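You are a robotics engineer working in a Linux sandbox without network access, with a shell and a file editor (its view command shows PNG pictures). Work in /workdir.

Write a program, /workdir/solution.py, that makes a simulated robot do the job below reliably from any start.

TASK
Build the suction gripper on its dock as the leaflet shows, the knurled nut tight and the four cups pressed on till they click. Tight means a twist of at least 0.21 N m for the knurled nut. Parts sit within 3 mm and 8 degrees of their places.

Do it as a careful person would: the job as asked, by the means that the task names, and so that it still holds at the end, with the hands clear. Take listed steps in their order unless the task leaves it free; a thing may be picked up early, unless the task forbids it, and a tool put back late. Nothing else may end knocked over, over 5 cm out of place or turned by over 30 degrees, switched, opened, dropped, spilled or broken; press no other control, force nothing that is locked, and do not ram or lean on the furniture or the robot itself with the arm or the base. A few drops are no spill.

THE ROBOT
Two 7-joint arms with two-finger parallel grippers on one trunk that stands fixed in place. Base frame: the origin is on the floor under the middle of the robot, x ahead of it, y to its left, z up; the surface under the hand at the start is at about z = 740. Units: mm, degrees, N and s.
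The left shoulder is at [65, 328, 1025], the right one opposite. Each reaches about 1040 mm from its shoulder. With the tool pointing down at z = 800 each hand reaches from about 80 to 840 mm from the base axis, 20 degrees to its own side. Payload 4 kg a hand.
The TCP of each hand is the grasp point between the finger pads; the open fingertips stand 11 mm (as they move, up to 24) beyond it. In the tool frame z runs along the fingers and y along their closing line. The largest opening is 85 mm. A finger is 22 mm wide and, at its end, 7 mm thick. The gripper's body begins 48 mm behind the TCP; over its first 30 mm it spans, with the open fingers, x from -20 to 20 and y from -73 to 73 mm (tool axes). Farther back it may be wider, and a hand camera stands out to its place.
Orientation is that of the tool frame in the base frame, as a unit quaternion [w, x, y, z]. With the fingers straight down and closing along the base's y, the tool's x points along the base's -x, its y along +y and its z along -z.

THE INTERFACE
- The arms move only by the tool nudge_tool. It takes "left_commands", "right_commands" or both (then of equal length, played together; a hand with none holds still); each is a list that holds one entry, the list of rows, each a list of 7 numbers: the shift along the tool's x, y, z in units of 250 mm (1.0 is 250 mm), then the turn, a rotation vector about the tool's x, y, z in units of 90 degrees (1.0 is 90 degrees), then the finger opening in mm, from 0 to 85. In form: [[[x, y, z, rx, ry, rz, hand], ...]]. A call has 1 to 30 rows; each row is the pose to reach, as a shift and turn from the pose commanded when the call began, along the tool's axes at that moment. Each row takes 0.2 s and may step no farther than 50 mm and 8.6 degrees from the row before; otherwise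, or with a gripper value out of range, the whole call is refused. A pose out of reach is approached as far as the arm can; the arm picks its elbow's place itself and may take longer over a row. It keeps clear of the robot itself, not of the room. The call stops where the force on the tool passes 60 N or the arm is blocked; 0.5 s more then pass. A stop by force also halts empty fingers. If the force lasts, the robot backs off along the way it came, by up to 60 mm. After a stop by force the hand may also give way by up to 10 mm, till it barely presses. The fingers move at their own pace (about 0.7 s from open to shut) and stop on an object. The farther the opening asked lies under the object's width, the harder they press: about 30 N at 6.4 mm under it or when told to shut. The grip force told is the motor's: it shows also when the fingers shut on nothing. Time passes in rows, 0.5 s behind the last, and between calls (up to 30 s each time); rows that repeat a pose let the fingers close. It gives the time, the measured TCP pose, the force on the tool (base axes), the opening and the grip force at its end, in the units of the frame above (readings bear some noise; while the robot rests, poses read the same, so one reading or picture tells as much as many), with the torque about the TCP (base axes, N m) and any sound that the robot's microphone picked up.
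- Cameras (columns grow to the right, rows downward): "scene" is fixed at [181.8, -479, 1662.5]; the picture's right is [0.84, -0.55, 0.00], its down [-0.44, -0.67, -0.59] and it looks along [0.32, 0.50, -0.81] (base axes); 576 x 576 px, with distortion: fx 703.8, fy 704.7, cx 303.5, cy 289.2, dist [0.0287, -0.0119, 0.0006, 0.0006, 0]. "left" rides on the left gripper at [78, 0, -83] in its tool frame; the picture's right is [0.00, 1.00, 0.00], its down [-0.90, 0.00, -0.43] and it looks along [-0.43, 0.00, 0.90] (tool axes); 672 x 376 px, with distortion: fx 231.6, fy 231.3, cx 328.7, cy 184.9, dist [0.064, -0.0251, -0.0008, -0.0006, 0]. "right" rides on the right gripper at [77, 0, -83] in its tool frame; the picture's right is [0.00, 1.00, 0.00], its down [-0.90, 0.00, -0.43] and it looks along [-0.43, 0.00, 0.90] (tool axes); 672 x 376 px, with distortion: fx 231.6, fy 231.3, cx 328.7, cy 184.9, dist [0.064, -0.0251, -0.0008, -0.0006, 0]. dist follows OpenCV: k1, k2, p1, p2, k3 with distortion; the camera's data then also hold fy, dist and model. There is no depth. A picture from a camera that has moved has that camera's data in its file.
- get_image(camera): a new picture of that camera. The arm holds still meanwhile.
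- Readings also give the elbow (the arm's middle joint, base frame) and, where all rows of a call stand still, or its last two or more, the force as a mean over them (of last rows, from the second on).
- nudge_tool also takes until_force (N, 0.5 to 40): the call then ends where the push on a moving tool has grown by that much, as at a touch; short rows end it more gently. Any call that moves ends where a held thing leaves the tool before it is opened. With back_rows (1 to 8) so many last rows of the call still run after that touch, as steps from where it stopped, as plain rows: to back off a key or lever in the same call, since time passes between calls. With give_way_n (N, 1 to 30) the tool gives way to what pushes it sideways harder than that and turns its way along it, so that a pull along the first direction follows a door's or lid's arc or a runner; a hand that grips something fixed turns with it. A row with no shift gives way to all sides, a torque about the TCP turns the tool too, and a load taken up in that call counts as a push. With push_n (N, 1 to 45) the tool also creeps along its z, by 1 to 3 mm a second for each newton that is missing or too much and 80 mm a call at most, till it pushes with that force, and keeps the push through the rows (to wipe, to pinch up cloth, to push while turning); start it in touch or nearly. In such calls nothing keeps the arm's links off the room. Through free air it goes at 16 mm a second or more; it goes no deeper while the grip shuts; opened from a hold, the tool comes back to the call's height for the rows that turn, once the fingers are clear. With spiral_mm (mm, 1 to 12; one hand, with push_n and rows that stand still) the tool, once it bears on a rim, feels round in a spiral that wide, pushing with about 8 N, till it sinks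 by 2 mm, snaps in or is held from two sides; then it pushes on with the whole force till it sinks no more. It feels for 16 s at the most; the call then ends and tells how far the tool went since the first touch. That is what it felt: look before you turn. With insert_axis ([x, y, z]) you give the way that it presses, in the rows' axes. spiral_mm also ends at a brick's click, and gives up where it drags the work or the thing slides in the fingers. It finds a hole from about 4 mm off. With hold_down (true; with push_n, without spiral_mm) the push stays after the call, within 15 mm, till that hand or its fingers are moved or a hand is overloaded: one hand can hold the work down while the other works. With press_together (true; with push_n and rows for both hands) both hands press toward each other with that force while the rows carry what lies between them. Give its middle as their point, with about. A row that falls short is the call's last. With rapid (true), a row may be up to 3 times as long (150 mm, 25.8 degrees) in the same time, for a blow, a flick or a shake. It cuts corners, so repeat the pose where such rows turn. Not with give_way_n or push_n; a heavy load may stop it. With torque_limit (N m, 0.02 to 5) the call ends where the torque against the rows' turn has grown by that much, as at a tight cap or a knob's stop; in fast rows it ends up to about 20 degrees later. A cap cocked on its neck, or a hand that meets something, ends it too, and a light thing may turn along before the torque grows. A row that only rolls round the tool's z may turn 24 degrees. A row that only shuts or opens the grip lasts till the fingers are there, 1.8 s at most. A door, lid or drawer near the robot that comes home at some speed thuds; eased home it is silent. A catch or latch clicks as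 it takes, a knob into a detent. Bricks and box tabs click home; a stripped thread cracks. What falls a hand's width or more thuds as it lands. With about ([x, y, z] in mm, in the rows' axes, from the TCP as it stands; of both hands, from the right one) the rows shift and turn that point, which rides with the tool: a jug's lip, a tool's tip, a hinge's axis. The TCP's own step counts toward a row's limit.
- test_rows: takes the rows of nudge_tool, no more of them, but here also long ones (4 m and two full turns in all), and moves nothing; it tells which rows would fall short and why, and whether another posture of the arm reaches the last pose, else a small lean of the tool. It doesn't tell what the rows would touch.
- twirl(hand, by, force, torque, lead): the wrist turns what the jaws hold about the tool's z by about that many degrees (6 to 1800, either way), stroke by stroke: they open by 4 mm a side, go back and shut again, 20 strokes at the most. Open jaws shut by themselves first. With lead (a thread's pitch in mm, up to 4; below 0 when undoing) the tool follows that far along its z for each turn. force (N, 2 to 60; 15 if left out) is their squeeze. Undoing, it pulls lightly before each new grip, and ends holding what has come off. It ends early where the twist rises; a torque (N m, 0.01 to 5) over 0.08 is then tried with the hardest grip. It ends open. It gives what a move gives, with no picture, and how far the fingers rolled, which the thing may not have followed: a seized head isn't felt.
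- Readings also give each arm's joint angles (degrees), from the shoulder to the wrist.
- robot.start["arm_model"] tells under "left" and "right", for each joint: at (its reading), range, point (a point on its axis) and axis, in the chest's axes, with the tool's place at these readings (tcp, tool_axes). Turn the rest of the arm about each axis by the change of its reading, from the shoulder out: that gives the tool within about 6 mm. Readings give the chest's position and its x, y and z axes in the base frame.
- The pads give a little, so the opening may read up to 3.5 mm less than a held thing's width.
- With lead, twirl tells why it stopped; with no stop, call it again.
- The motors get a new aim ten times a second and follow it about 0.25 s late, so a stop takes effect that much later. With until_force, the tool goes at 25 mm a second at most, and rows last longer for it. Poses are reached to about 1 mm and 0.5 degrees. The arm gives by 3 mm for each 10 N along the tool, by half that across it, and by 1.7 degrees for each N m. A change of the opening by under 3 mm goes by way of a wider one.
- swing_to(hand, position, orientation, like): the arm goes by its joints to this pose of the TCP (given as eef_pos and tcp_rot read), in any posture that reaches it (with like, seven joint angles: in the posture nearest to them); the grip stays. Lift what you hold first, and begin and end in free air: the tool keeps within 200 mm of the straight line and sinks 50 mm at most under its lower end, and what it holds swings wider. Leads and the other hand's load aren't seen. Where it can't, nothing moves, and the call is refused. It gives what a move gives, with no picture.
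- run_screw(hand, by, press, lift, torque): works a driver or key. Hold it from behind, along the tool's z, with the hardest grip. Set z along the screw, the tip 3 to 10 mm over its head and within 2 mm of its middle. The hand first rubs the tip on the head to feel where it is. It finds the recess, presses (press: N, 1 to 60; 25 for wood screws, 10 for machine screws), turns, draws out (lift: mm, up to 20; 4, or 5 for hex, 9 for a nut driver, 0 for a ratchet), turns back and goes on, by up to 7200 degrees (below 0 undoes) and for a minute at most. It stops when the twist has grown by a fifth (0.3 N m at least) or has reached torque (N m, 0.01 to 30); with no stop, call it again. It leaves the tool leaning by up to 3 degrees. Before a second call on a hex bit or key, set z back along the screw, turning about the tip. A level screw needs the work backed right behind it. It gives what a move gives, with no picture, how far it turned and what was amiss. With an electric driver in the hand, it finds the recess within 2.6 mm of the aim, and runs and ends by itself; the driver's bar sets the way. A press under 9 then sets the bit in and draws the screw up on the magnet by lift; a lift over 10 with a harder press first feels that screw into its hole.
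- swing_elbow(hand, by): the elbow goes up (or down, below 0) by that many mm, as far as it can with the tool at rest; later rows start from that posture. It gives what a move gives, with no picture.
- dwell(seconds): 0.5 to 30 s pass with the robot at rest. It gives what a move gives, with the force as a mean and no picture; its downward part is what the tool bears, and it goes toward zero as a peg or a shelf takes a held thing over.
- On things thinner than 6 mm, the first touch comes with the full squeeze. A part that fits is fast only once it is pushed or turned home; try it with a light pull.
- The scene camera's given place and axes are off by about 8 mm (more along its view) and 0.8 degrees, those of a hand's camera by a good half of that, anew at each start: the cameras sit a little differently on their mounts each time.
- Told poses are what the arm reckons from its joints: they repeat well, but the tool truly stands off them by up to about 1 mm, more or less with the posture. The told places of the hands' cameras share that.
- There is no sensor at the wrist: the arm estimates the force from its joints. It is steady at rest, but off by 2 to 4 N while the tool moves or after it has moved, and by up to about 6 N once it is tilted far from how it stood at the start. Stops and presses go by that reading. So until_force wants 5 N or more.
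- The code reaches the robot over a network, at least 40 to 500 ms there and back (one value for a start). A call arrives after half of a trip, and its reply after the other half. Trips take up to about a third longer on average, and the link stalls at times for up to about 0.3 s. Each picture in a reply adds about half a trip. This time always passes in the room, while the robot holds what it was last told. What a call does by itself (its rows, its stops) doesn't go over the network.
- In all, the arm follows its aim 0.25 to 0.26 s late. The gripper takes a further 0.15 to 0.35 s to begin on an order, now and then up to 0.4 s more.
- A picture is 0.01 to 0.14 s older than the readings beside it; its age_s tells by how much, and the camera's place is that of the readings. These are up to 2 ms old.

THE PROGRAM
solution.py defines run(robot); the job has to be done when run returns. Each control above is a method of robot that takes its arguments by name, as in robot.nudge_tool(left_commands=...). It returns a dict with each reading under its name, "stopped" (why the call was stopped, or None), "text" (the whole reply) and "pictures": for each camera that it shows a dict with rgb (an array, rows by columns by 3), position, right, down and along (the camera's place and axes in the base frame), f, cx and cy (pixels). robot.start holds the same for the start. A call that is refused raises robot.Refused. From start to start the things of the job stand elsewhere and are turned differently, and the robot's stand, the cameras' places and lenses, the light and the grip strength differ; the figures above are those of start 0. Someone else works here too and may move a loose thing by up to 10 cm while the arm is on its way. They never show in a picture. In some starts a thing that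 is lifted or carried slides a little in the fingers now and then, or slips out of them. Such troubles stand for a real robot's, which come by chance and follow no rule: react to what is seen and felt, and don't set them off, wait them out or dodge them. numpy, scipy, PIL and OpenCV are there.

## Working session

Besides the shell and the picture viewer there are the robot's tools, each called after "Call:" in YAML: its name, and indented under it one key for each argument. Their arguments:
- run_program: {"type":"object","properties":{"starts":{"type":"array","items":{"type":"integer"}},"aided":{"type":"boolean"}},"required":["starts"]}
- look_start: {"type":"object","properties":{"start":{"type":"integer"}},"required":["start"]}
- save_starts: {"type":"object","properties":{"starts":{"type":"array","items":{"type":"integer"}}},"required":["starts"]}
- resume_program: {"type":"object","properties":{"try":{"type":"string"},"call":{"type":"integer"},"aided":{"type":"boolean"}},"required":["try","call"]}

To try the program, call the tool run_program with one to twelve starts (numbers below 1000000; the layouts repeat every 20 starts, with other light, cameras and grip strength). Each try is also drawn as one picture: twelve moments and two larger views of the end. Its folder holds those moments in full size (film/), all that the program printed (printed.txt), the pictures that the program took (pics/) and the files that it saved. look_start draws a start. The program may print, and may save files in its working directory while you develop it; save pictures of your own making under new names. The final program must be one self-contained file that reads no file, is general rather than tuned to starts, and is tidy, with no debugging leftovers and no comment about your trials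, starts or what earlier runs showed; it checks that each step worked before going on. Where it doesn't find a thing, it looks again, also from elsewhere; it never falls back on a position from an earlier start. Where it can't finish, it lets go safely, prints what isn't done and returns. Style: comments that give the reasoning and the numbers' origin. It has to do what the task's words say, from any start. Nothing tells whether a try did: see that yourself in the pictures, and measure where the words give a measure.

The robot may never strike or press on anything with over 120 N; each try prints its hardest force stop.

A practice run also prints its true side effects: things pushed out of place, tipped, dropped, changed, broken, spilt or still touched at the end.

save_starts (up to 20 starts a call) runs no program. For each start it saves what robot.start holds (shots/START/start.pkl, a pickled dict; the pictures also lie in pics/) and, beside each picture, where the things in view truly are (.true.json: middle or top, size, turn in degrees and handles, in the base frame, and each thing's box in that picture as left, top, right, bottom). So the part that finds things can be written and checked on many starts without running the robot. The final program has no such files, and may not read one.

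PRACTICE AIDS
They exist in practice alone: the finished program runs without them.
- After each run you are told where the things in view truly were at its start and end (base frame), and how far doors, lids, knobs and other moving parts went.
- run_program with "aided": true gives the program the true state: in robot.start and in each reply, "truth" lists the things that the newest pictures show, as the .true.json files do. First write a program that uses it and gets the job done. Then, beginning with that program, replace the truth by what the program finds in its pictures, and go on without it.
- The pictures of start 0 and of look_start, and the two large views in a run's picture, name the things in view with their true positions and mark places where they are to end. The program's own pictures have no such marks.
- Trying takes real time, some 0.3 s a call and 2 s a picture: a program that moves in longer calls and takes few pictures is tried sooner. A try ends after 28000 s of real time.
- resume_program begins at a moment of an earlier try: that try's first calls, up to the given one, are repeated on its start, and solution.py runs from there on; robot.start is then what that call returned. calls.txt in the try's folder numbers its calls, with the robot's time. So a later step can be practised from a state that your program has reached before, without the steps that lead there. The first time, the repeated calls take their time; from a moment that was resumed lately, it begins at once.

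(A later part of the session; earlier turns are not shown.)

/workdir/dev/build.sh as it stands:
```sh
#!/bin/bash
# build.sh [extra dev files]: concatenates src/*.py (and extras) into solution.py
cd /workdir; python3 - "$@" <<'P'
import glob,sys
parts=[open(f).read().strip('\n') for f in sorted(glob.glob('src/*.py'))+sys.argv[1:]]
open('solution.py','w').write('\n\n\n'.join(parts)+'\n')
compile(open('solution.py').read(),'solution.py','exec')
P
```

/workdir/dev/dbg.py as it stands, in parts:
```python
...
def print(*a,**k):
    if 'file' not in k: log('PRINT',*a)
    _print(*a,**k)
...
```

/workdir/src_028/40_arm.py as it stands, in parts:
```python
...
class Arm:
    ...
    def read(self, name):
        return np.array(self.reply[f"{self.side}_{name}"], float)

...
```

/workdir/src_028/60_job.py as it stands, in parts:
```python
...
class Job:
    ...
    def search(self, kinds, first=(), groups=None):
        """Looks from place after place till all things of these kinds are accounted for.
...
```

```bash
cd /workdir; sed -n 1352,1606p solution.py; cat dev/dbg.py
```

```text
# ---------------------------------------------------------------- what to do next


def cheapest(plans):
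    return min(filter(None, plans), key=lambda plan: plan.cost, default=None)


def upright_lean(held):
    """The hand's lean at which a part that is held so stands upright."""
    return float(np.degrees(np.arctan2(held.axis[0], -held.axis[2])))


class Planner:
    """Works out, from what is known of the room, which hand takes which part how and where to."""

    def __init__(self, room, arms):
        self.room, self.arms = room, arms
        self.out_of_the_way = []  # where parts stand that can wait there for their turn
        self.surprises = []  # where a part was not as an earlier picture had it

    @staticmethod
    def effort(arm, hand):
        """The cost of a pose for an arm: infinite if it, or the height to travel at, is out of reach."""
        if not (arm.reaches(hand) and arm.reaches(Pose(at_height(hand.p, CRUISE), hand.R))):
            return np.inf
        return (abs(arm.joints(hand)[6]) / 165) ** 4 + max(apart(hand.p, arm.shoulder) - 500, 0) / 300

    @staticmethod
    def sides(part):
        """The ways to come at a part: its origin, the hand's yaw, and the part's tilt towards the camera."""
        if part.lies:
            ends = [(part.pose.p, part.yaw)]
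            if part.kind in EITHER_WAY_UP:
                ends.append((part.pose(part.solid.height * Z), part.yaw + 180))
            return [(origin, yaw + 90 - 90 * way, way * round(part.pose.tilt))
                    for origin, yaw in ends for way in (1, -1)]
        if part.kind in ROUND:
            return [(part.pose.p, yaw, 0 if part.stands else 180) for yaw in range(0, 360, 10)]
        return [(part.pose.p, part.yaw + yaw, 0) for yaw in (45, 135, 225, 315)]

    def picks(self, part, terrain, leans, turn_to=None):
        """Ways to take the part and then hold it at the tilt turn_to, best first, each with its lean by then."""
        options = []
        for (origin, yaw, tilt), lean in itertools.product(self.sides(part), leans):
            tilt = -180 if tilt == 180 and lean > 0 else tilt
            new_tilt = tilt if turn_to is None else np.sign(tilt) * turn_to
            new_lean, frame = lean + tilt - new_tilt, Pose(origin, part_axes(part.kind, yaw, tilt))
            for hold in useful_holds(part.kind, lean, tilt, new_tilt) if abs(new_lean) <= 60 else ():
                options.append((hold.cost + (abs(lean) + abs(new_lean)) / 30, frame, hold, new_lean))
        best, bound = {}, np.inf
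        for cost, frame, hold, new_lean in sorted(options, key=lambda option: option[0]):
            if cost > bound:
                break
            hand = frame * hold.part.inverse()
            cost += terrain.fit(hand_points(hand, hold.opening, hold.width))[0]
            for arm in self.arms if cost < bound else ():
                # A hand that already hovers there has just seen the part, and is best left as it is.
                total = (cost + self.effort(arm, hand) + min(apart(arm.pose.p, hand.p), 150) / 300
                         + min(norm(turn_between(arm.pose.R, hand.R)), 25) / 80)
                if total < best.get((arm, id(hold), new_lean), (np.inf,))[0]:
                    best[arm, id(hold), new_lean] = Pick(total, arm, part, hand, hold)
                    bound = min(bound, total + 1.0)
        return sorted(((pick, key[2]) for key, pick in best.items()), key=lambda entry: entry[0].cost)

    def puts(self, pick, lean, yaws, place, terrain, most_rise):
        """The poses of the hand, with their costs, that bring the part to place(its axes)."""
        for yaw in yaws:
            hand = place(pointing(yaw, lean) @ pick.hold.part.R) * pick.hold.part.inverse()
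            cost = self.effort(pick.arm, hand) + abs(wrap(yaw - yaw_and_lean(pick.hand)[0])) / 400
            if cost < np.inf:
                tight, rise = terrain.fit(hand_points(hand, pick.hold.opening, pick.hold.width), most_rise)
                if tight < np.inf:
                    yield cost + tight, hand.shifted(rise * Z)

    def seating(self, pick, lean, step, terrain):
        """The best plan that brings a part, upright at this lean of the hand, to its seat."""
        seat = self.room.seat(step)
        yaws = range(0, 360, 10) if step.kind in ROUND else seat.yaw + np.arange(45, 360, 90)
        return cheapest(Plan(pick.cost + cost, pick, hand, step) for cost, hand in self.puts(
            pick, lean, yaws, lambda R: Pose(seat.p, R), terrain, SLIDES.get(step.kind, 0)))

    def mounting(self, part, step, things):
        """The best plan that takes a standing part straight to its seat among these things, or None."""
        if not part.stands:
            return None
        terrain, best = Terrain([thing for thing in things if thing is not part]), None
        # The nut is run down by the wrist, so the tool must stand along the rod.
        for pick, lean in self.picks(part, terrain, (0,) if part.kind == "nut" else (0, -12, 12)):
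            if not best or pick.cost < best.cost:
                best = cheapest([best, self.seating(pick, lean, step, terrain)])
        return best

    def free_spots(self, pick, terrain):
        """Places on the bare table with room all round, best first: roomy, near, and handy for the mounting."""
        part, dock = pick.part, self.room.one("dock")
        room = ndimage.distance_transform_edt(terrain.maps[0][::5, ::5] == 0) * Room.CELL
        room = np.minimum(room, self.room.inland - 10) - part.solid.span / 2
        cells = np.argwhere(room[::5, ::5] > 35) * 5
        spots, room = cells * Room.CELL + Room.CORNER, room[tuple(cells.T)]
        from_dock, from_part = (np.linalg.norm(spots - thing.middle[:2], axis=1) for thing in (dock, part))

        def strain(arm):
            far = np.linalg.norm(spots - arm.shoulder[:2], axis=1)
            return np.abs(far - 470) / 100 + 10 * ((far > 620) | (arm.sign * spots[:, 1] < -200))

        # An upright hand reaches 680 mm from its shoulder, and it has to get to the dock's far port with the part.
        stretch = [apart(arm.shoulder, dock.middle) for arm in self.arms]
        able = [arm for arm, far in zip(self.arms, stretch) if far <= max(600, min(stretch))]
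        cost = (np.maximum(90 - room, 0) / 25 + (from_part + from_dock) / 500
                + np.min([strain(arm) for arm in able], 0) + 20 * (strain(pick.arm) > 10))
        cost[(from_dock < 190) | (from_part < 40)] = np.inf
        return [spots[i] for i in np.argsort(cost)[:60] if cost[i] < np.inf]

    @staticmethod
    def leans(kind):
        """Past 57 degrees the hand's camera or its back would meet the table."""
        return (0, *range(-57, 58, 6)) if kind in ROUND else range(-24, 25, 12)

    def setting_down(self, pick, lean, terrain, most_rise=HEADROOM + 0.5):
        """The best plan that sets a part on a free spot, lying only in a way that lets it be stood up."""
        kind, solid = pick.part.kind, pick.part.solid
        for spot in self.free_spots(pick, terrain):
            for cost, hand in sorted(self.puts(pick, lean, range(0, 360, 20), lambda R: resting(solid, spot, R, TABLE),
                                               terrain, most_rise), key=lambda entry: entry[0]):
                there = Thing(kind, hand * pick.hold.part)
                if cost < 1.5 and (not there.lies or self.picks(there, terrain, self.leans(kind), 0)):
                    return Plan(pick.cost + cost, pick, hand, None)
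        return None

    def putting_away(self, pick):
        """A plan that sets the part in hand down, standing if that can be done, else as it can rest."""
        terrain, lean = Terrain(self.room.things), upright_lean(pick.hold.part)
        leans = [wrap(lean - way * tilt) for tilt in LOOKS[pick.part.kind].tilts for way in (1, -1)]
        return next(filter(None, (self.setting_down(pick, lean, terrain, rise) for rise in (HEADROOM + 0.5, 20)
                                  for lean in leans if abs(lean) <= 60)), None)

    def rough_picks(self, part):
        """Ways to shut the fingers on a part from any side, with the pads' ends 9 mm past its middle if they can."""
        for yaw, lean, play in itertools.product(range(0, 360, 15), range(-28, 57, 7), (24, 10)):
            R = pointing(yaw, lean)
            x, y, _ = ((part.skin - part.middle) @ R).T
            y = y[np.abs(x) < 12]
            width = np.ptp(y)
            hand = Pose(part.middle + R @ (0, y.min() + width / 2, 9 - fingertips(width)), R)
            lowest = hand.p[2] + (hand_boxes(width) * R[2]).min(1).sum(1).min()
            hand = hand.shifted(max(part.foot + HEADROOM - lowest, 0) * Z)
            hold = Hold(hand.inverse() * part.pose, hand.local(part.middle), width, width + play, 0)
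            if hold.opening <= 85 and abs(hold.contact[0]) < 9 and hold.contact[2] < fingertips(width) - 2:
                for arm in self.arms:
                    cost = width / 15 + abs(lean) / 40 + 8 / play + min(apart(arm.pose.p, hand.p), 150) / 300
                    yield Pick(cost + self.effort(arm, hand), arm, part, hand, hold, rough=True)

    def fetching(self, part):
        """A plan that gets a part out of a tight spot or an odd posture and onto a free spot.

        The hand comes in along its own axis, so it also gets under the manifold.
        """
        others = self.room.others(part)
        terrain, around = Terrain(others), np.vstack([thing.skin for thing in others])
        around = around[(around[:, 2] > part.foot + 1) & (np.linalg.norm(around - part.middle, axis=1) < 260)]
        found, bound = [], np.inf
        for pick in sorted(self.rough_picks(part), key=lambda pick: pick.cost):
            if pick.cost >= bound:
                break
            room = min(clearance(pick.hand.local(around), pick.hold.opening), 12)
            for way_out in np.outer((-HOVER, -100, -130), pick.hand.axis) if room > 2 else ():
                points = np.vstack([hand_points(pick.hand, pick.hold.opening, pick.hold.width), part.skin])
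                if terrain.rise(points + way_out, 5) <= 0 and pick.arm.reaches(pick.hand.shifted(way_out)):
                    found.append(pick._replace(cost=pick.cost + 8 / room - 8 / 12, way_out=way_out))
                    bound = min(bound, found[-1].cost)
                    break
        return next(filter(None, (self.setting_down(pick, yaw_and_lean(pick.hand)[1], terrain)
                                  for pick in sorted(found, key=lambda pick: pick.cost))), None)

    def puzzling(self, part):
        """Whether the part has twice proved not to be as it looked. It may be tilted in a hole or on an edge."""
        return sum(apart(part.middle, point) < 15 for point in self.surprises) >= 2

    def shifting(self, part):
        """A plan that takes a part to a free spot, if it can be done so also a step nearer to standing."""
        terrain = Terrain(self.room.others(part))
        # The hand can turn a part by 110 degrees at most, so one on its head is first laid on its side.
        turns = [] if part.stands else [0] if part.lies else [round(LOOKS[part.kind].tilts[-2])]
        for turn_to in turns + [None]:
            for pick, lean in self.picks(part, terrain, self.leans(part.kind), turn_to)[:8]:
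                plan = self.setting_down(pick, lean, terrain)
                if plan:
                    return plan
        return self.fetching(part)

    def freeing(self, part):
        """A plan that shifts the part, or first a neighbour that makes it hard to get at."""
        def ease(*gone):
            picks = self.picks(part, Terrain(self.room.others(part, *gone)), self.leans(part.kind))
            return picks[0][0].cost if picks else np.inf

        near = [other for other in self.room.loose() if other is not part
                and apart(other.middle, part.middle) < 70 + (other.solid.span + part.solid.span) / 2]
        near.sort(key=lambda other: apart(other.middle, part.middle))
        now = ease()
        first = [other for other in near if ease(other) < now - 1.5] if now > 4.5 else []
        return next(filter(None, map(self.shifting, first + [part] + near)), None)

    def clearing(self, radius):
        """A plan that shifts a part from within this radius of the dock, where the gripper would bar the way."""
        room = self.room
        for part in sorted(room.loose(), key=lambda part: apart(part.middle, room.one("dock").middle)):
            last = [step for step in STEPS if step.kind == part.kind][-1]
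            before = STEPS[:STEPS.index(last)]
            if (len(before) > 2 and apart(part.middle, room.one("dock").middle) < radius
                    and not any(apart(part.middle, point) < 3 for point in self.out_of_the_way)):
                gone = {step.kind for step in before} - {part.kind}
                plan = self.mounting(part, last, [thing for thing in room.things if thing.kind not in gone]
                                     + [Thing(step.kind, room.seat(step)) for step in before])
                plan = None if plan and plan.pick.cost < 3.5 else self.freeing(part)
                if plan:
                    return plan
                self.out_of_the_way.append(part.middle)
        return None

    def revised(self, plan):
        """The plan made anew for what a close look has shown of its part, or None if that is quite different."""
        old = plan.pick.part
        for part in self.room.loose():
            if part.kind == old.kind and apart(part.middle, old.middle) < 12:
                if self.puzzling(part):
                    return self.fetching(part)
                if abs(part.pose.tilt - old.pose.tilt) < 30:
                    return self.mounting(part, plan.step, self.room.things) if plan.step else self.shifting(part)
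                self.surprises.append(part.middle)
        return None

    def next_move(self, step):
        """The plan that brings the step nearer, or None."""
        # The dock's plate is cleared before the sleeve goes on, and a hand's width round it before the manifold.
        parts = [part for part in self.room.loose() if part.kind == step.kind]
        return (self.clearing({"sleeve": 80, "manifold": 175}.get(step.kind, 0))
                or cheapest(map(self.fetching, filter(self.puzzling, parts)))
                or cheapest(self.mounting(part, step, self.room.things) for part in parts)
                or cheapest(map(self.freeing, parts)))


# ---------------------------------------------------------------- the job

SURVEY = [(380, 500), (680, 400), (680, 130), (380, 170)]  # each arm's camera over its half of the table
# How far over its seat a part is let go at the least. A push on a stem would tip the manifold, which lies loose
# till the nut is on, and it could fling the other stems off as it springs back. The nut's thread starts 10 mm up.
LET_GO = {"stem": 2, "nut": 9}
TOUCH = 8.0  # N; the force reading wanders by up to 4 N on the move
MOST_MOVES, MOST_HITCHES = 90, 8  # in all, for 17 parts that may each need shifting; and for one step
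PITCH = 1.5  # of the rod's thread
# N m, asked for call by call; running the nut down takes three. The task wants 0.21, and the wrist's reading is
# rough. A weak grip of 20 N slips on the nut at 0.25 to 0.3, so less is asked for if more is not reached.
import pickle,time,sys,traceback,json
np.set_printoptions(precision=2,suppress=True,linewidth=200)
AB={'marker sleeve':'sleeve','bumper ring':'ring','manifold':'manifold','stem retainer':'retainer','bronze filter':'filter','cup stem':'stem','knurled nut':'nut','suction cup':'cup'}
class D: fits=[]; states=0; n=0; t=0; calls=0; truth=None; log=open('log.txt','w'); t0=time.time(); job=None
def log(*a):
    print('%6.1f c%d'%(D.t,D.calls),*a,file=D.log,flush=True)
class Spy:
    def __init__(s,robot): s.robot=robot; s.start=robot.start; s.Refused=robot.Refused
    def __getattr__(s,name):
        f=getattr(s.robot,name)
        def g(**k):
            if D.t>2700: raise SystemError('too long')
            r=f(**k); D.calls+=1; D.t=r.get('t',D.t)
            if name=='get_image': D.P=r['pictures'][k['camera']]; D.truth=r.get('truth')
            elif name!='test_rows':
                side=k.get('hand') or ('left' if 'left_commands' in k else 'right')
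                ex={a:b for a,b in r.items() if not a.startswith(('left','right','chest','stopped')) and a not in('t','text','pictures','truth')}
                if r['stopped'] or ex or 'short' in r['text'] or name not in('nudge_tool','swing_to') or (len(k)>1 and name!='swing_to'):
                    log('     ',name,{a:b for a,b in k.items() if a in('until_force','push_n','spiral_mm','by')},np.array(r[side+'_eef_pos']),'F',np.array(r[side+'_force']),'gap',r[side+'_finger_gap'],'j',np.round(r[side+'_joint angles']).astype(int),ex or '',(r['stopped'] or '').replace('the force on the tool changed by as much as was asked','FELT').split(';')[0][:150],[l[:200] for l in r['text'].split('\n') if 'short' in l or 'spiral' in l or 'twist' in l] or '')
            return r
        return g
_view=Arm.view
def _view_and_save(self,P):
    v=_view(self,P); D.n+=1; Q=dict(P); Q['rgb']=cv2.imencode('.png',np.asarray(Q['rgb']))[1]; j=D.job
    Q.update(gap=v.gap,hand=(v.hand.p,v.hand.R),camera=(self.camera.p,self.camera.R),tint=self.tint,side=self.side,truth=D.truth,
             things=[(t.kind,t.pose.p,t.pose.R) for t in j.room.things],mounted={tuple(s):j.room.things.index(t) for s,t in j.room.mounted.items()},twist=j.room.twist,
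             held=j.held and (j.pick.part.kind,j.held.p,j.held.R,j.pick.hold.contact,j.pick.hold.width))
    v.name='v%03d'%D.n; pickle.dump(Q,open(v.name+'.pkl','wb')); log('   look',v.name,self.side,v.hand.p,'gap',v.gap)
    return v
Arm.view=_view_and_save
_fit=fit_edges
def fit_edges(*a,**k):
    r=_fit(*a,**k); D.fits=D.fits[-20:]+[r]; return r
def true_of(t):
    c=[u for u in D.truth or [] if AB.get(u['name'])==t.kind]
    u=min(c,key=lambda u:norm(np.array(u['centre'])-t.middle),default=None)
    return '' if u is None or (t.kind=='cup' and len(c)<4 and norm(np.array(u['centre'])-t.middle)>45) else 'TRUE %s tilt %s err %s'%(u['centre'],u['tilt'],(t.middle-u['centre']).round(1))
def desc(t): return '%s %s tilt %.1f yaw %.1f m%.2f'%(t.kind,t.middle.round(1),t.pose.tilt,t.yaw,t.merit)
def wrapm(cls,name,before=None,after=None):
    f=getattr(cls,name)
    def g(self,*a,**k):
        t0=time.time(); b=before(self,*a,**k) if before else None
        r=f(self,*a,**k)
        if after: after(self,r,b,time.time()-t0,*a,**k)
        return r
    setattr(cls,name,g)
def showplan(self,plan,b,dt,step):
    if not plan: return log('PLAN none',step)
    k=plan.pick; y,l=yaw_and_lean(k.hand); y2,l2=yaw_and_lean(plan.put); e=Thing(k.part.kind,plan.put*k.hold.part)
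    log('PLAN %s %s %s t%.0f c%.1f/%.1f y%.0f l%.0f w%.0f tip%.1f -> %s y%.0f l%.0f (%.1fs)'%(k.arm.side[0],k.part.kind,k.part.middle.round(1),k.part.pose.tilt,k.cost,plan.cost,wrap(y),l,k.hold.width,k.hold.part.local(fingertips(k.hold.width)*Z)[2],'port %s +%.1f'%(step.port,e.foot-740-plan.step.seat) if plan.step else '%s t%.0f +%.1f'%(e.middle[:2].round(),e.pose.tilt,e.foot-740),wrap(y2),l2,dt))
wrapm(Planner,'next_move',None,showplan)
wrapm(Planner,'revised',None,lambda self,p,b,dt,old:showplan(self,p,b,dt,old.step))
def upd(self,r,b,dt,view,part=None):
    for t in self.things:
        if t not in b:
            o=min((u for u in b if u.kind==t.kind),key=lambda u:apart(u.middle,t.middle),default=None)
            if o is None or o is part or apart(o.middle,t.middle)>3 or abs(o.pose.tilt-t.pose.tilt)>10: log('    now',desc(t),'moved %.1f'%apart(o.middle,t.middle) if o else 'new',true_of(t))
    for o in b:
        if o not in self.things and not any(t.kind==o.kind and apart(t.middle,o.middle)<6 for t in self.things): log('    GONE',desc(o),true_of(o))
wrapm(Room,'update',lambda self,*a,**k:list(self.things),upd)
def inhand(self,r,b,dt,view,lifted=True):
    t=Thing(self.pick.part.kind,view.hand*self.held); (x,s1),(y,s2)=D.fits[:2]; log('    in hand %.1f'%r,x.round(1),'%.2f'%s1,y.round(1),'%.2f'%s2,true_of(t))
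wrapm(Job,'see_in_hand',lambda *a,**k:D.fits.clear(),inhand)
wrapm(Room,'refit_gripper',lambda self,v,step,f:(D.fits.clear(),self.seat(step))[1],lambda self,r,b,dt,v,step,f:log('    seat',r and (r.p.round(1),(r.p-b.p).round(1),'yaw %.1f twist %.1f'%(r.yaw,self.twist)),'s%.2f'%D.fits[0][1]))
wrapm(Room,'height_over_seat',None,lambda self,r,b,dt,v,step:log('    HOME' if r is not None and r<6 else '    NOT HOME',step.kind,r,np.hstack(D.fits[-1]) if len(D.fits[-1][0])==3 else '',true_of(Thing(step.kind,self.seat(step)))))
wrapm(Job,'lower',None,lambda self,r,b,dt,plan,seated,feel:log('  lower' if r else '  LOWER FAILED',plan.step.kind,'off',self.pick and self.pick.arm.measured().p-seated.p))
wrapm(Room,'confirm',lambda self,v,k,l:self.one(k[0]),lambda self,r,b,dt,v,k,l:log('  confirm',desc(b),'->',desc(self.one(k[0])),'%.0fs'%dt))
wrapm(Arm,'untwist',lambda self:log('UNTWIST',self.read('joint angles')))
_print=print
def print(*a,**k):
    if 'file' not in k: log('PRINT',*a)
    _print(*a,**k)
wrapm(Job,'search',lambda self,kinds,first=(),groups=None:[k for k in kinds if self.room.missing(k)] and log('SEARCH',[k for k in kinds if self.room.missing(k)]))
def surveyed(self,r,b,dt):
    for a in self.arms: log(a.side,a.camera.p-CAMERA.p,turn_between(CAMERA.R,a.camera.R),a.tint)
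    for t in self.room.things: log('  ',desc(t))
    log('survey real %.0f s'%dt)
wrapm(Job,'survey',None,surveyed)
def save_state(self,step):
    r=self.room; pp=lambda P:(P.p,P.R); log('==== STEP',STEPS.index(step),tuple(step),'real %.0f'%(time.time()-D.t0))
    pickle.dump(dict(step=STEPS.index(step),calls=D.calls,t=D.t,inland=r.inland,twist=r.twist,things=[(t.kind,pp(t.pose),t.merit) for t in r.things],mounted={STEPS.index(s):r.things.index(t) for s,t in r.mounted.items()},
        arms=[dict(shoulder=a.shoulder,offset=a.offset,pose=pp(a.pose),gap=a.gap,camera=pp(a.camera),told_camera=pp(a.told_camera),tint=a.tint) for a in self.arms]),open('state%03d.pkl'%(D.calls if D.states else 0),'wb')); D.states+=(1)
wrapm(Job,'do',save_state)
wrapm(Job,'check_gripper',lambda self:log('CHECK'))
RESUME=None
_init=Job.__init__
def _init2(self,robot):
    D.job=self
    if RESUME:
        st=pickle.load(open('/workdir/start0_state.pkl' if 0 else RESUME,'rb')); s0=pickle.load(open('/workdir/shots/0/start.pkl','rb'))
        robot.start=dict(robot.start,arm_model=s0['arm_model'],pictures=s0['pictures'])
    _init(self,Spy(robot))
    if RESUME:
        r=self.room; r.inland,r.twist=st['inland'],st['twist']
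        for k,p,m in st['things']: r.things.append(Thing(k,Pose(*p))); r.things[-1].merit=m
        r.mounted={STEPS[i]:r.things[j] for i,j in st['mounted'].items()}; D.calls=st['calls']
        for a,d in zip(self.arms,st['arms']):
            for k,v in d.items(): setattr(a,k,Pose(*v) if isinstance(v,tuple) else v)
        self.survey=lambda:None
Job.__init__=_init2
_run=run
def run(robot):
    try: _run(robot)
    except Exception: log(traceback.format_exc()); print(traceback.format_exc().strip().split('\n')[-1][:150])
    log('END real %.0f cpu %.0f'%(time.time()-D.t0,time.process_time()))
```

```bash
cd /workdir/runs; for d in 019_* 026_* 027_* 028_*; do [ -f $d/log.txt ] && grep -B14 "not in the fingers as planned" $d/log.txt | grep -E "PLAN|in hand|FELT|PRINT" | sed "s/^/$d /" | cut -c1-190; done | head -90
echo; echo steep filter grips:; for d in 019_* 026_* 027_* 028_*; do [ -f $d/log.txt ] && python3 - $d <<'EOF'
import re,sys
L=open(sys.argv[1]+'/log.txt').read().split('\n'); plan=None
for l in L:
    if 'PLAN' in l: plan=l
    elif 'in hand' in l and plan:
        m=re.search(r'PLAN . (\w+) .* t(\d+) c\S+ y\S+ l(-?\d+)',plan)
        if m and m[1]=='filter' and abs(int(m[3]))>=39: print(sys.argv[1],'t',m[2],'lean',m[3],l[l.index('in hand'):][:100])
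        plan=None
EOF
done
```

```text
019_start20  164.7 c54 PLAN l ring [380.3 368.6 749.4] t0 c1.4/3.2 y-10 l0 w54 tip9.4 -> port None +22.3 y-10 l0 (1.0s)
019_start20  170.4 c56 PLAN l ring [380.4 368.  749.4] t0 c0.9/2.7 y-10 l0 w54 tip9.4 -> port None +22.3 y-10 l0 (0.4s)
019_start20  177.2 c58       nudge_tool {'until_force': 10.0} [380.4 368.2 776.7] F [1.9 1.1 3.4] gap 64.7 j [ -5  31   3 130  -3  19  20]  stopped in row 16 (left hand): FELT 
019_start20  185.7 c61 PRINT Trying again: the ring is not in the fingers as planned.
026_start41   98.5 c33     in hand 0.5 [-0.4 -0.   0.2 -0.5  0. ] 0.67 [-0.1  0.  -0.1 -0.   0. ] 0.55 
026_start41  104.9 c37 PLAN r filter [652.7 -44.9 749. ] t0 c3.7/3.7 y0 l0 w16 tip3.0 -> [ 425. -275.] t0 +0.0 y0 l0 (1.5s)
026_start41  111.6 c39 PLAN r filter [653.5 -44.  749. ] t0 c2.1/2.1 y0 l0 w16 tip3.0 -> [ 425. -275.] t0 +0.0 y0 l0 (1.3s)
026_start41  128.6 c46 PRINT Trying again: the filter is not in the fingers as planned.
026_start42  414.2 c191 PLAN l retainer [574.5 151.1 748.8] t0 c1.4/2.1 y-2 l0 w28 tip6.2 -> port None +0.0 y-45 l0 (0.2s)
026_start42  428.0 c195 PLAN l retainer [576.  149.6 748.8] t0 c0.9/1.6 y-2 l0 w28 tip6.2 -> port None +0.0 y-45 l0 (0.1s)
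026_start42  443.5 c203 PRINT Trying again: the retainer is not in the fingers as planned.
026_start43  116.7 c39 PLAN l ring [348.5  26.3 749.4] t0 c1.4/3.2 y0 l0 w54 tip9.4 -> port None +22.3 y0 l0 (1.0s)
026_start43  120.3 c41 PLAN l ring [348.6  25.8 749.4] t0 c0.9/2.7 y0 l0 w54 tip9.4 -> port None +22.3 y0 l0 (0.5s)
026_start43  138.6 c48 PRINT Trying again: the ring is not in the fingers as planned.
026_start49  140.0 c52 PLAN l ring [490.9 225.3 749.4] t0 c1.3/3.2 y0 l0 w54 tip9.4 -> port None +22.3 y0 l0 (1.2s)
026_start49  144.6 c54 PLAN l ring [491.  225.  749.4] t0 c0.9/2.8 y0 l0 w54 tip9.4 -> port None +22.3 y0 l0 (0.3s)
026_start49  160.4 c61 PRINT Trying again: the ring is not in the fingers as planned.
027_start50  271.7 c105 PLAN l filter [476.1 225.3 749. ] t0 c1.5/3.6 y40 l0 w16 tip9.0 -> port 0 +22.0 y40 l0 (2.0s)
027_start50  278.1 c107 PLAN l filter [475.5 225.2 749. ] t0 c0.9/3.0 y40 l0 w16 tip9.0 -> port 0 +22.0 y40 l0 (0.4s)
027_start50  293.4 c114 PRINT Trying again: the filter is not in the fingers as planned.
028_start64   85.8 c25 PLAN r sleeve [663.9 -52.5 763. ] t0 c2.2/5.7 y20 l0 w50 tip37.0 -> port None +39.9 y20 l0 (7.9s)
028_start64  107.4 c27 PLAN r sleeve [665.  -52.7 763. ] t0 c1.4/4.9 y20 l0 w50 tip37.0 -> port None +39.9 y20 l0 (5.3s)
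028_start64  125.3 c34 PRINT Trying again: the sleeve is not in the fingers as planned.
028_start66  497.3 c201 PLAN l stem [398.9 522.5 751.7] t109 c6.0/6.3 y137 l57 w23 tip10.2 -> [450. 575.] t0 +3.0 y140 l-52 (1.8s)
028_start66  514.7 c206 PLAN l stem [398.9 522.5 751.7] t109 c5.6/5.9 y137 l57 w23 tip10.2 -> [450. 575.] t0 +3.0 y140 l-52 (0.0s)
028_start66  522.2 c210     in hand 4.6 [ 0.2  0.4 -0.  -0.  -0. ] 0.06 [ 4.4  0.8  0.1 -0.1 -0. ] 0.27 
028_start66  538.9 c216 PRINT Trying again: the stem is not in the fingers as planned.
028_start68  129.1 c34     in hand 1.3 [-0.   0.   0.1  0.2  0. ] 0.46 [-0.   0.   0.1  0.1  0. ] 0.45 
028_start68  136.4 c38 PLAN l sleeve [620.7  65.9 763. ] t0 c1.8/5.0 y-40 l0 w50 tip37.0 -> port None +39.9 y-40 l0 (2.9s)
028_start68  141.4 c40 PLAN l sleeve [621.2  65.9 763. ] t0 c1.3/4.5 y-40 l0 w50 tip37.0 -> port None +39.9 y-40 l0 (3.4s)
028_start68  160.4 c47 PRINT Trying again: the sleeve is not in the fingers as planned.

steep filter grips:
026_start47 t 90 lean -51 in hand 0.8 [-0.1  0.5  0.4  0.1 -0. ] 0.31 [ 2.4  0.2 -0.  -0.   0. ] 0.30 
027_start53 t 90 lean -51 in hand 1.3 [0.2 0.  1.1 0.2 0. ] 0.46 [ 8.3 -0.3  0.4  1.6  0. ] 0.37 
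027_start53 t 90 lean -51 in hand 1.1 [ 0.  -0.1  1.   0.8 -0. ] 0.52 [ 4.9  0.1  0.6  1.7 -0. ] 0.51 
027_start56 t 90 lean 51 in hand 0.4 [ 0.5 -0.1  0.  -0.3  0. ] 0.57 [ 0.6 -0.1  0.2 -0.7  0. ] 0.55 
```

```bash
cd /workdir; cp solution.py solution_final_b132.py; dev/build.sh dev/dbg.py; md5sum solution.py solution_final_b132.py
```

```text
da6cf2d318029a6589e63557e4def795  solution.py
b132c753bbe496fe3838c9a315a94337  solution_final_b132.py
```

Call:
run_program:
  starts: [253]
  aided: true

```text
start 253: the program ran to its end; ended at 1306 s after 480 calls; force stops 0; side effects: none; picture: runs/031_start253/film.png
truly, at the start (base frame, mm): marker sleeve middle [681.0, -42.0, 763.0], turned -107.0 degrees; bumper ring middle [446.0, 102.0, 749.0], turned -35.0 degrees; manifold middle [719.0, 363.0, 756.0], turned -170.0 degrees; stem retainer middle [637.0, 103.0, 749.0], turned -143.0 degrees; bronze filter middle [733.0, -405.0, 748.0], turned 91.0 degrees; cup stem middle [606.0, -496.0, 765.0], turned -96.0 degrees; bronze filter middle [501.0, -72.0, 749.0], turned 33.0 degrees; cup stem middle [476.0, 11.0, 765.0], turned 13.0 degrees; bronze filter middle [479.0, -432.0, 749.0], turned 2.0 degrees; cup stem middle [487.0, -239.0, 765.0], turned 30.0 degrees; bronze filter middle [634.0, -461.0, 748.0], turned -180.0 degrees; cup stem middle [464.0, -386.0, 765.0], turned 72.0 degrees; knurled nut middle [404.0, -11.0, 747.0], turned 24.0 degrees; suction cup middle [641.0, -210.0, 772.0], turned -113.0 degrees; suction cup middle [556.0, -139.0, 758.0], turned 58.0 degrees; suction cup middle [749.0, -249.0, 758.0], turned 169.0 degrees
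truly, at the end (base frame, mm): marker sleeve middle [587.0, -49.0, 785.0], turned -113.0 degrees; bumper ring middle [588.0, -50.0, 817.0], turned -37.0 degrees; manifold middle [587.0, -50.0, 844.0], turned -180.0 degrees; stem retainer middle [587.0, -51.0, 877.0], turned -180.0 degrees; cup stem middle [587.0, -103.0, 876.0], turned -94.0 degrees; cup stem middle [586.0, 2.0, 876.0], turned 31.0 degrees; cup stem middle [535.0, -51.0, 876.0], turned 71.0 degrees; knurled nut middle [587.0, -50.0, 893.0], turned -6.0 degrees; suction cup middle [535.0, -51.0, 908.0], turned -113.0 degrees; suction cup middle [586.0, 2.0, 908.0], turned 58.0 degrees; suction cup middle [587.0, -103.0, 908.0], turned 169.0 degrees; suction cup middle [639.0, -50.0, 908.0], turned -65.0 degrees; parts board middle [622.0, -305.0, 751.0], turned -90.0 degrees
Trying again: the filter is not in the fingers as planned.
Trying again: the filter slipped out of the fingers.
Trying again: the filter is not in the fingers as planned.
Trying again: the filter slipped out of the fingers.
The gripper is built.
```

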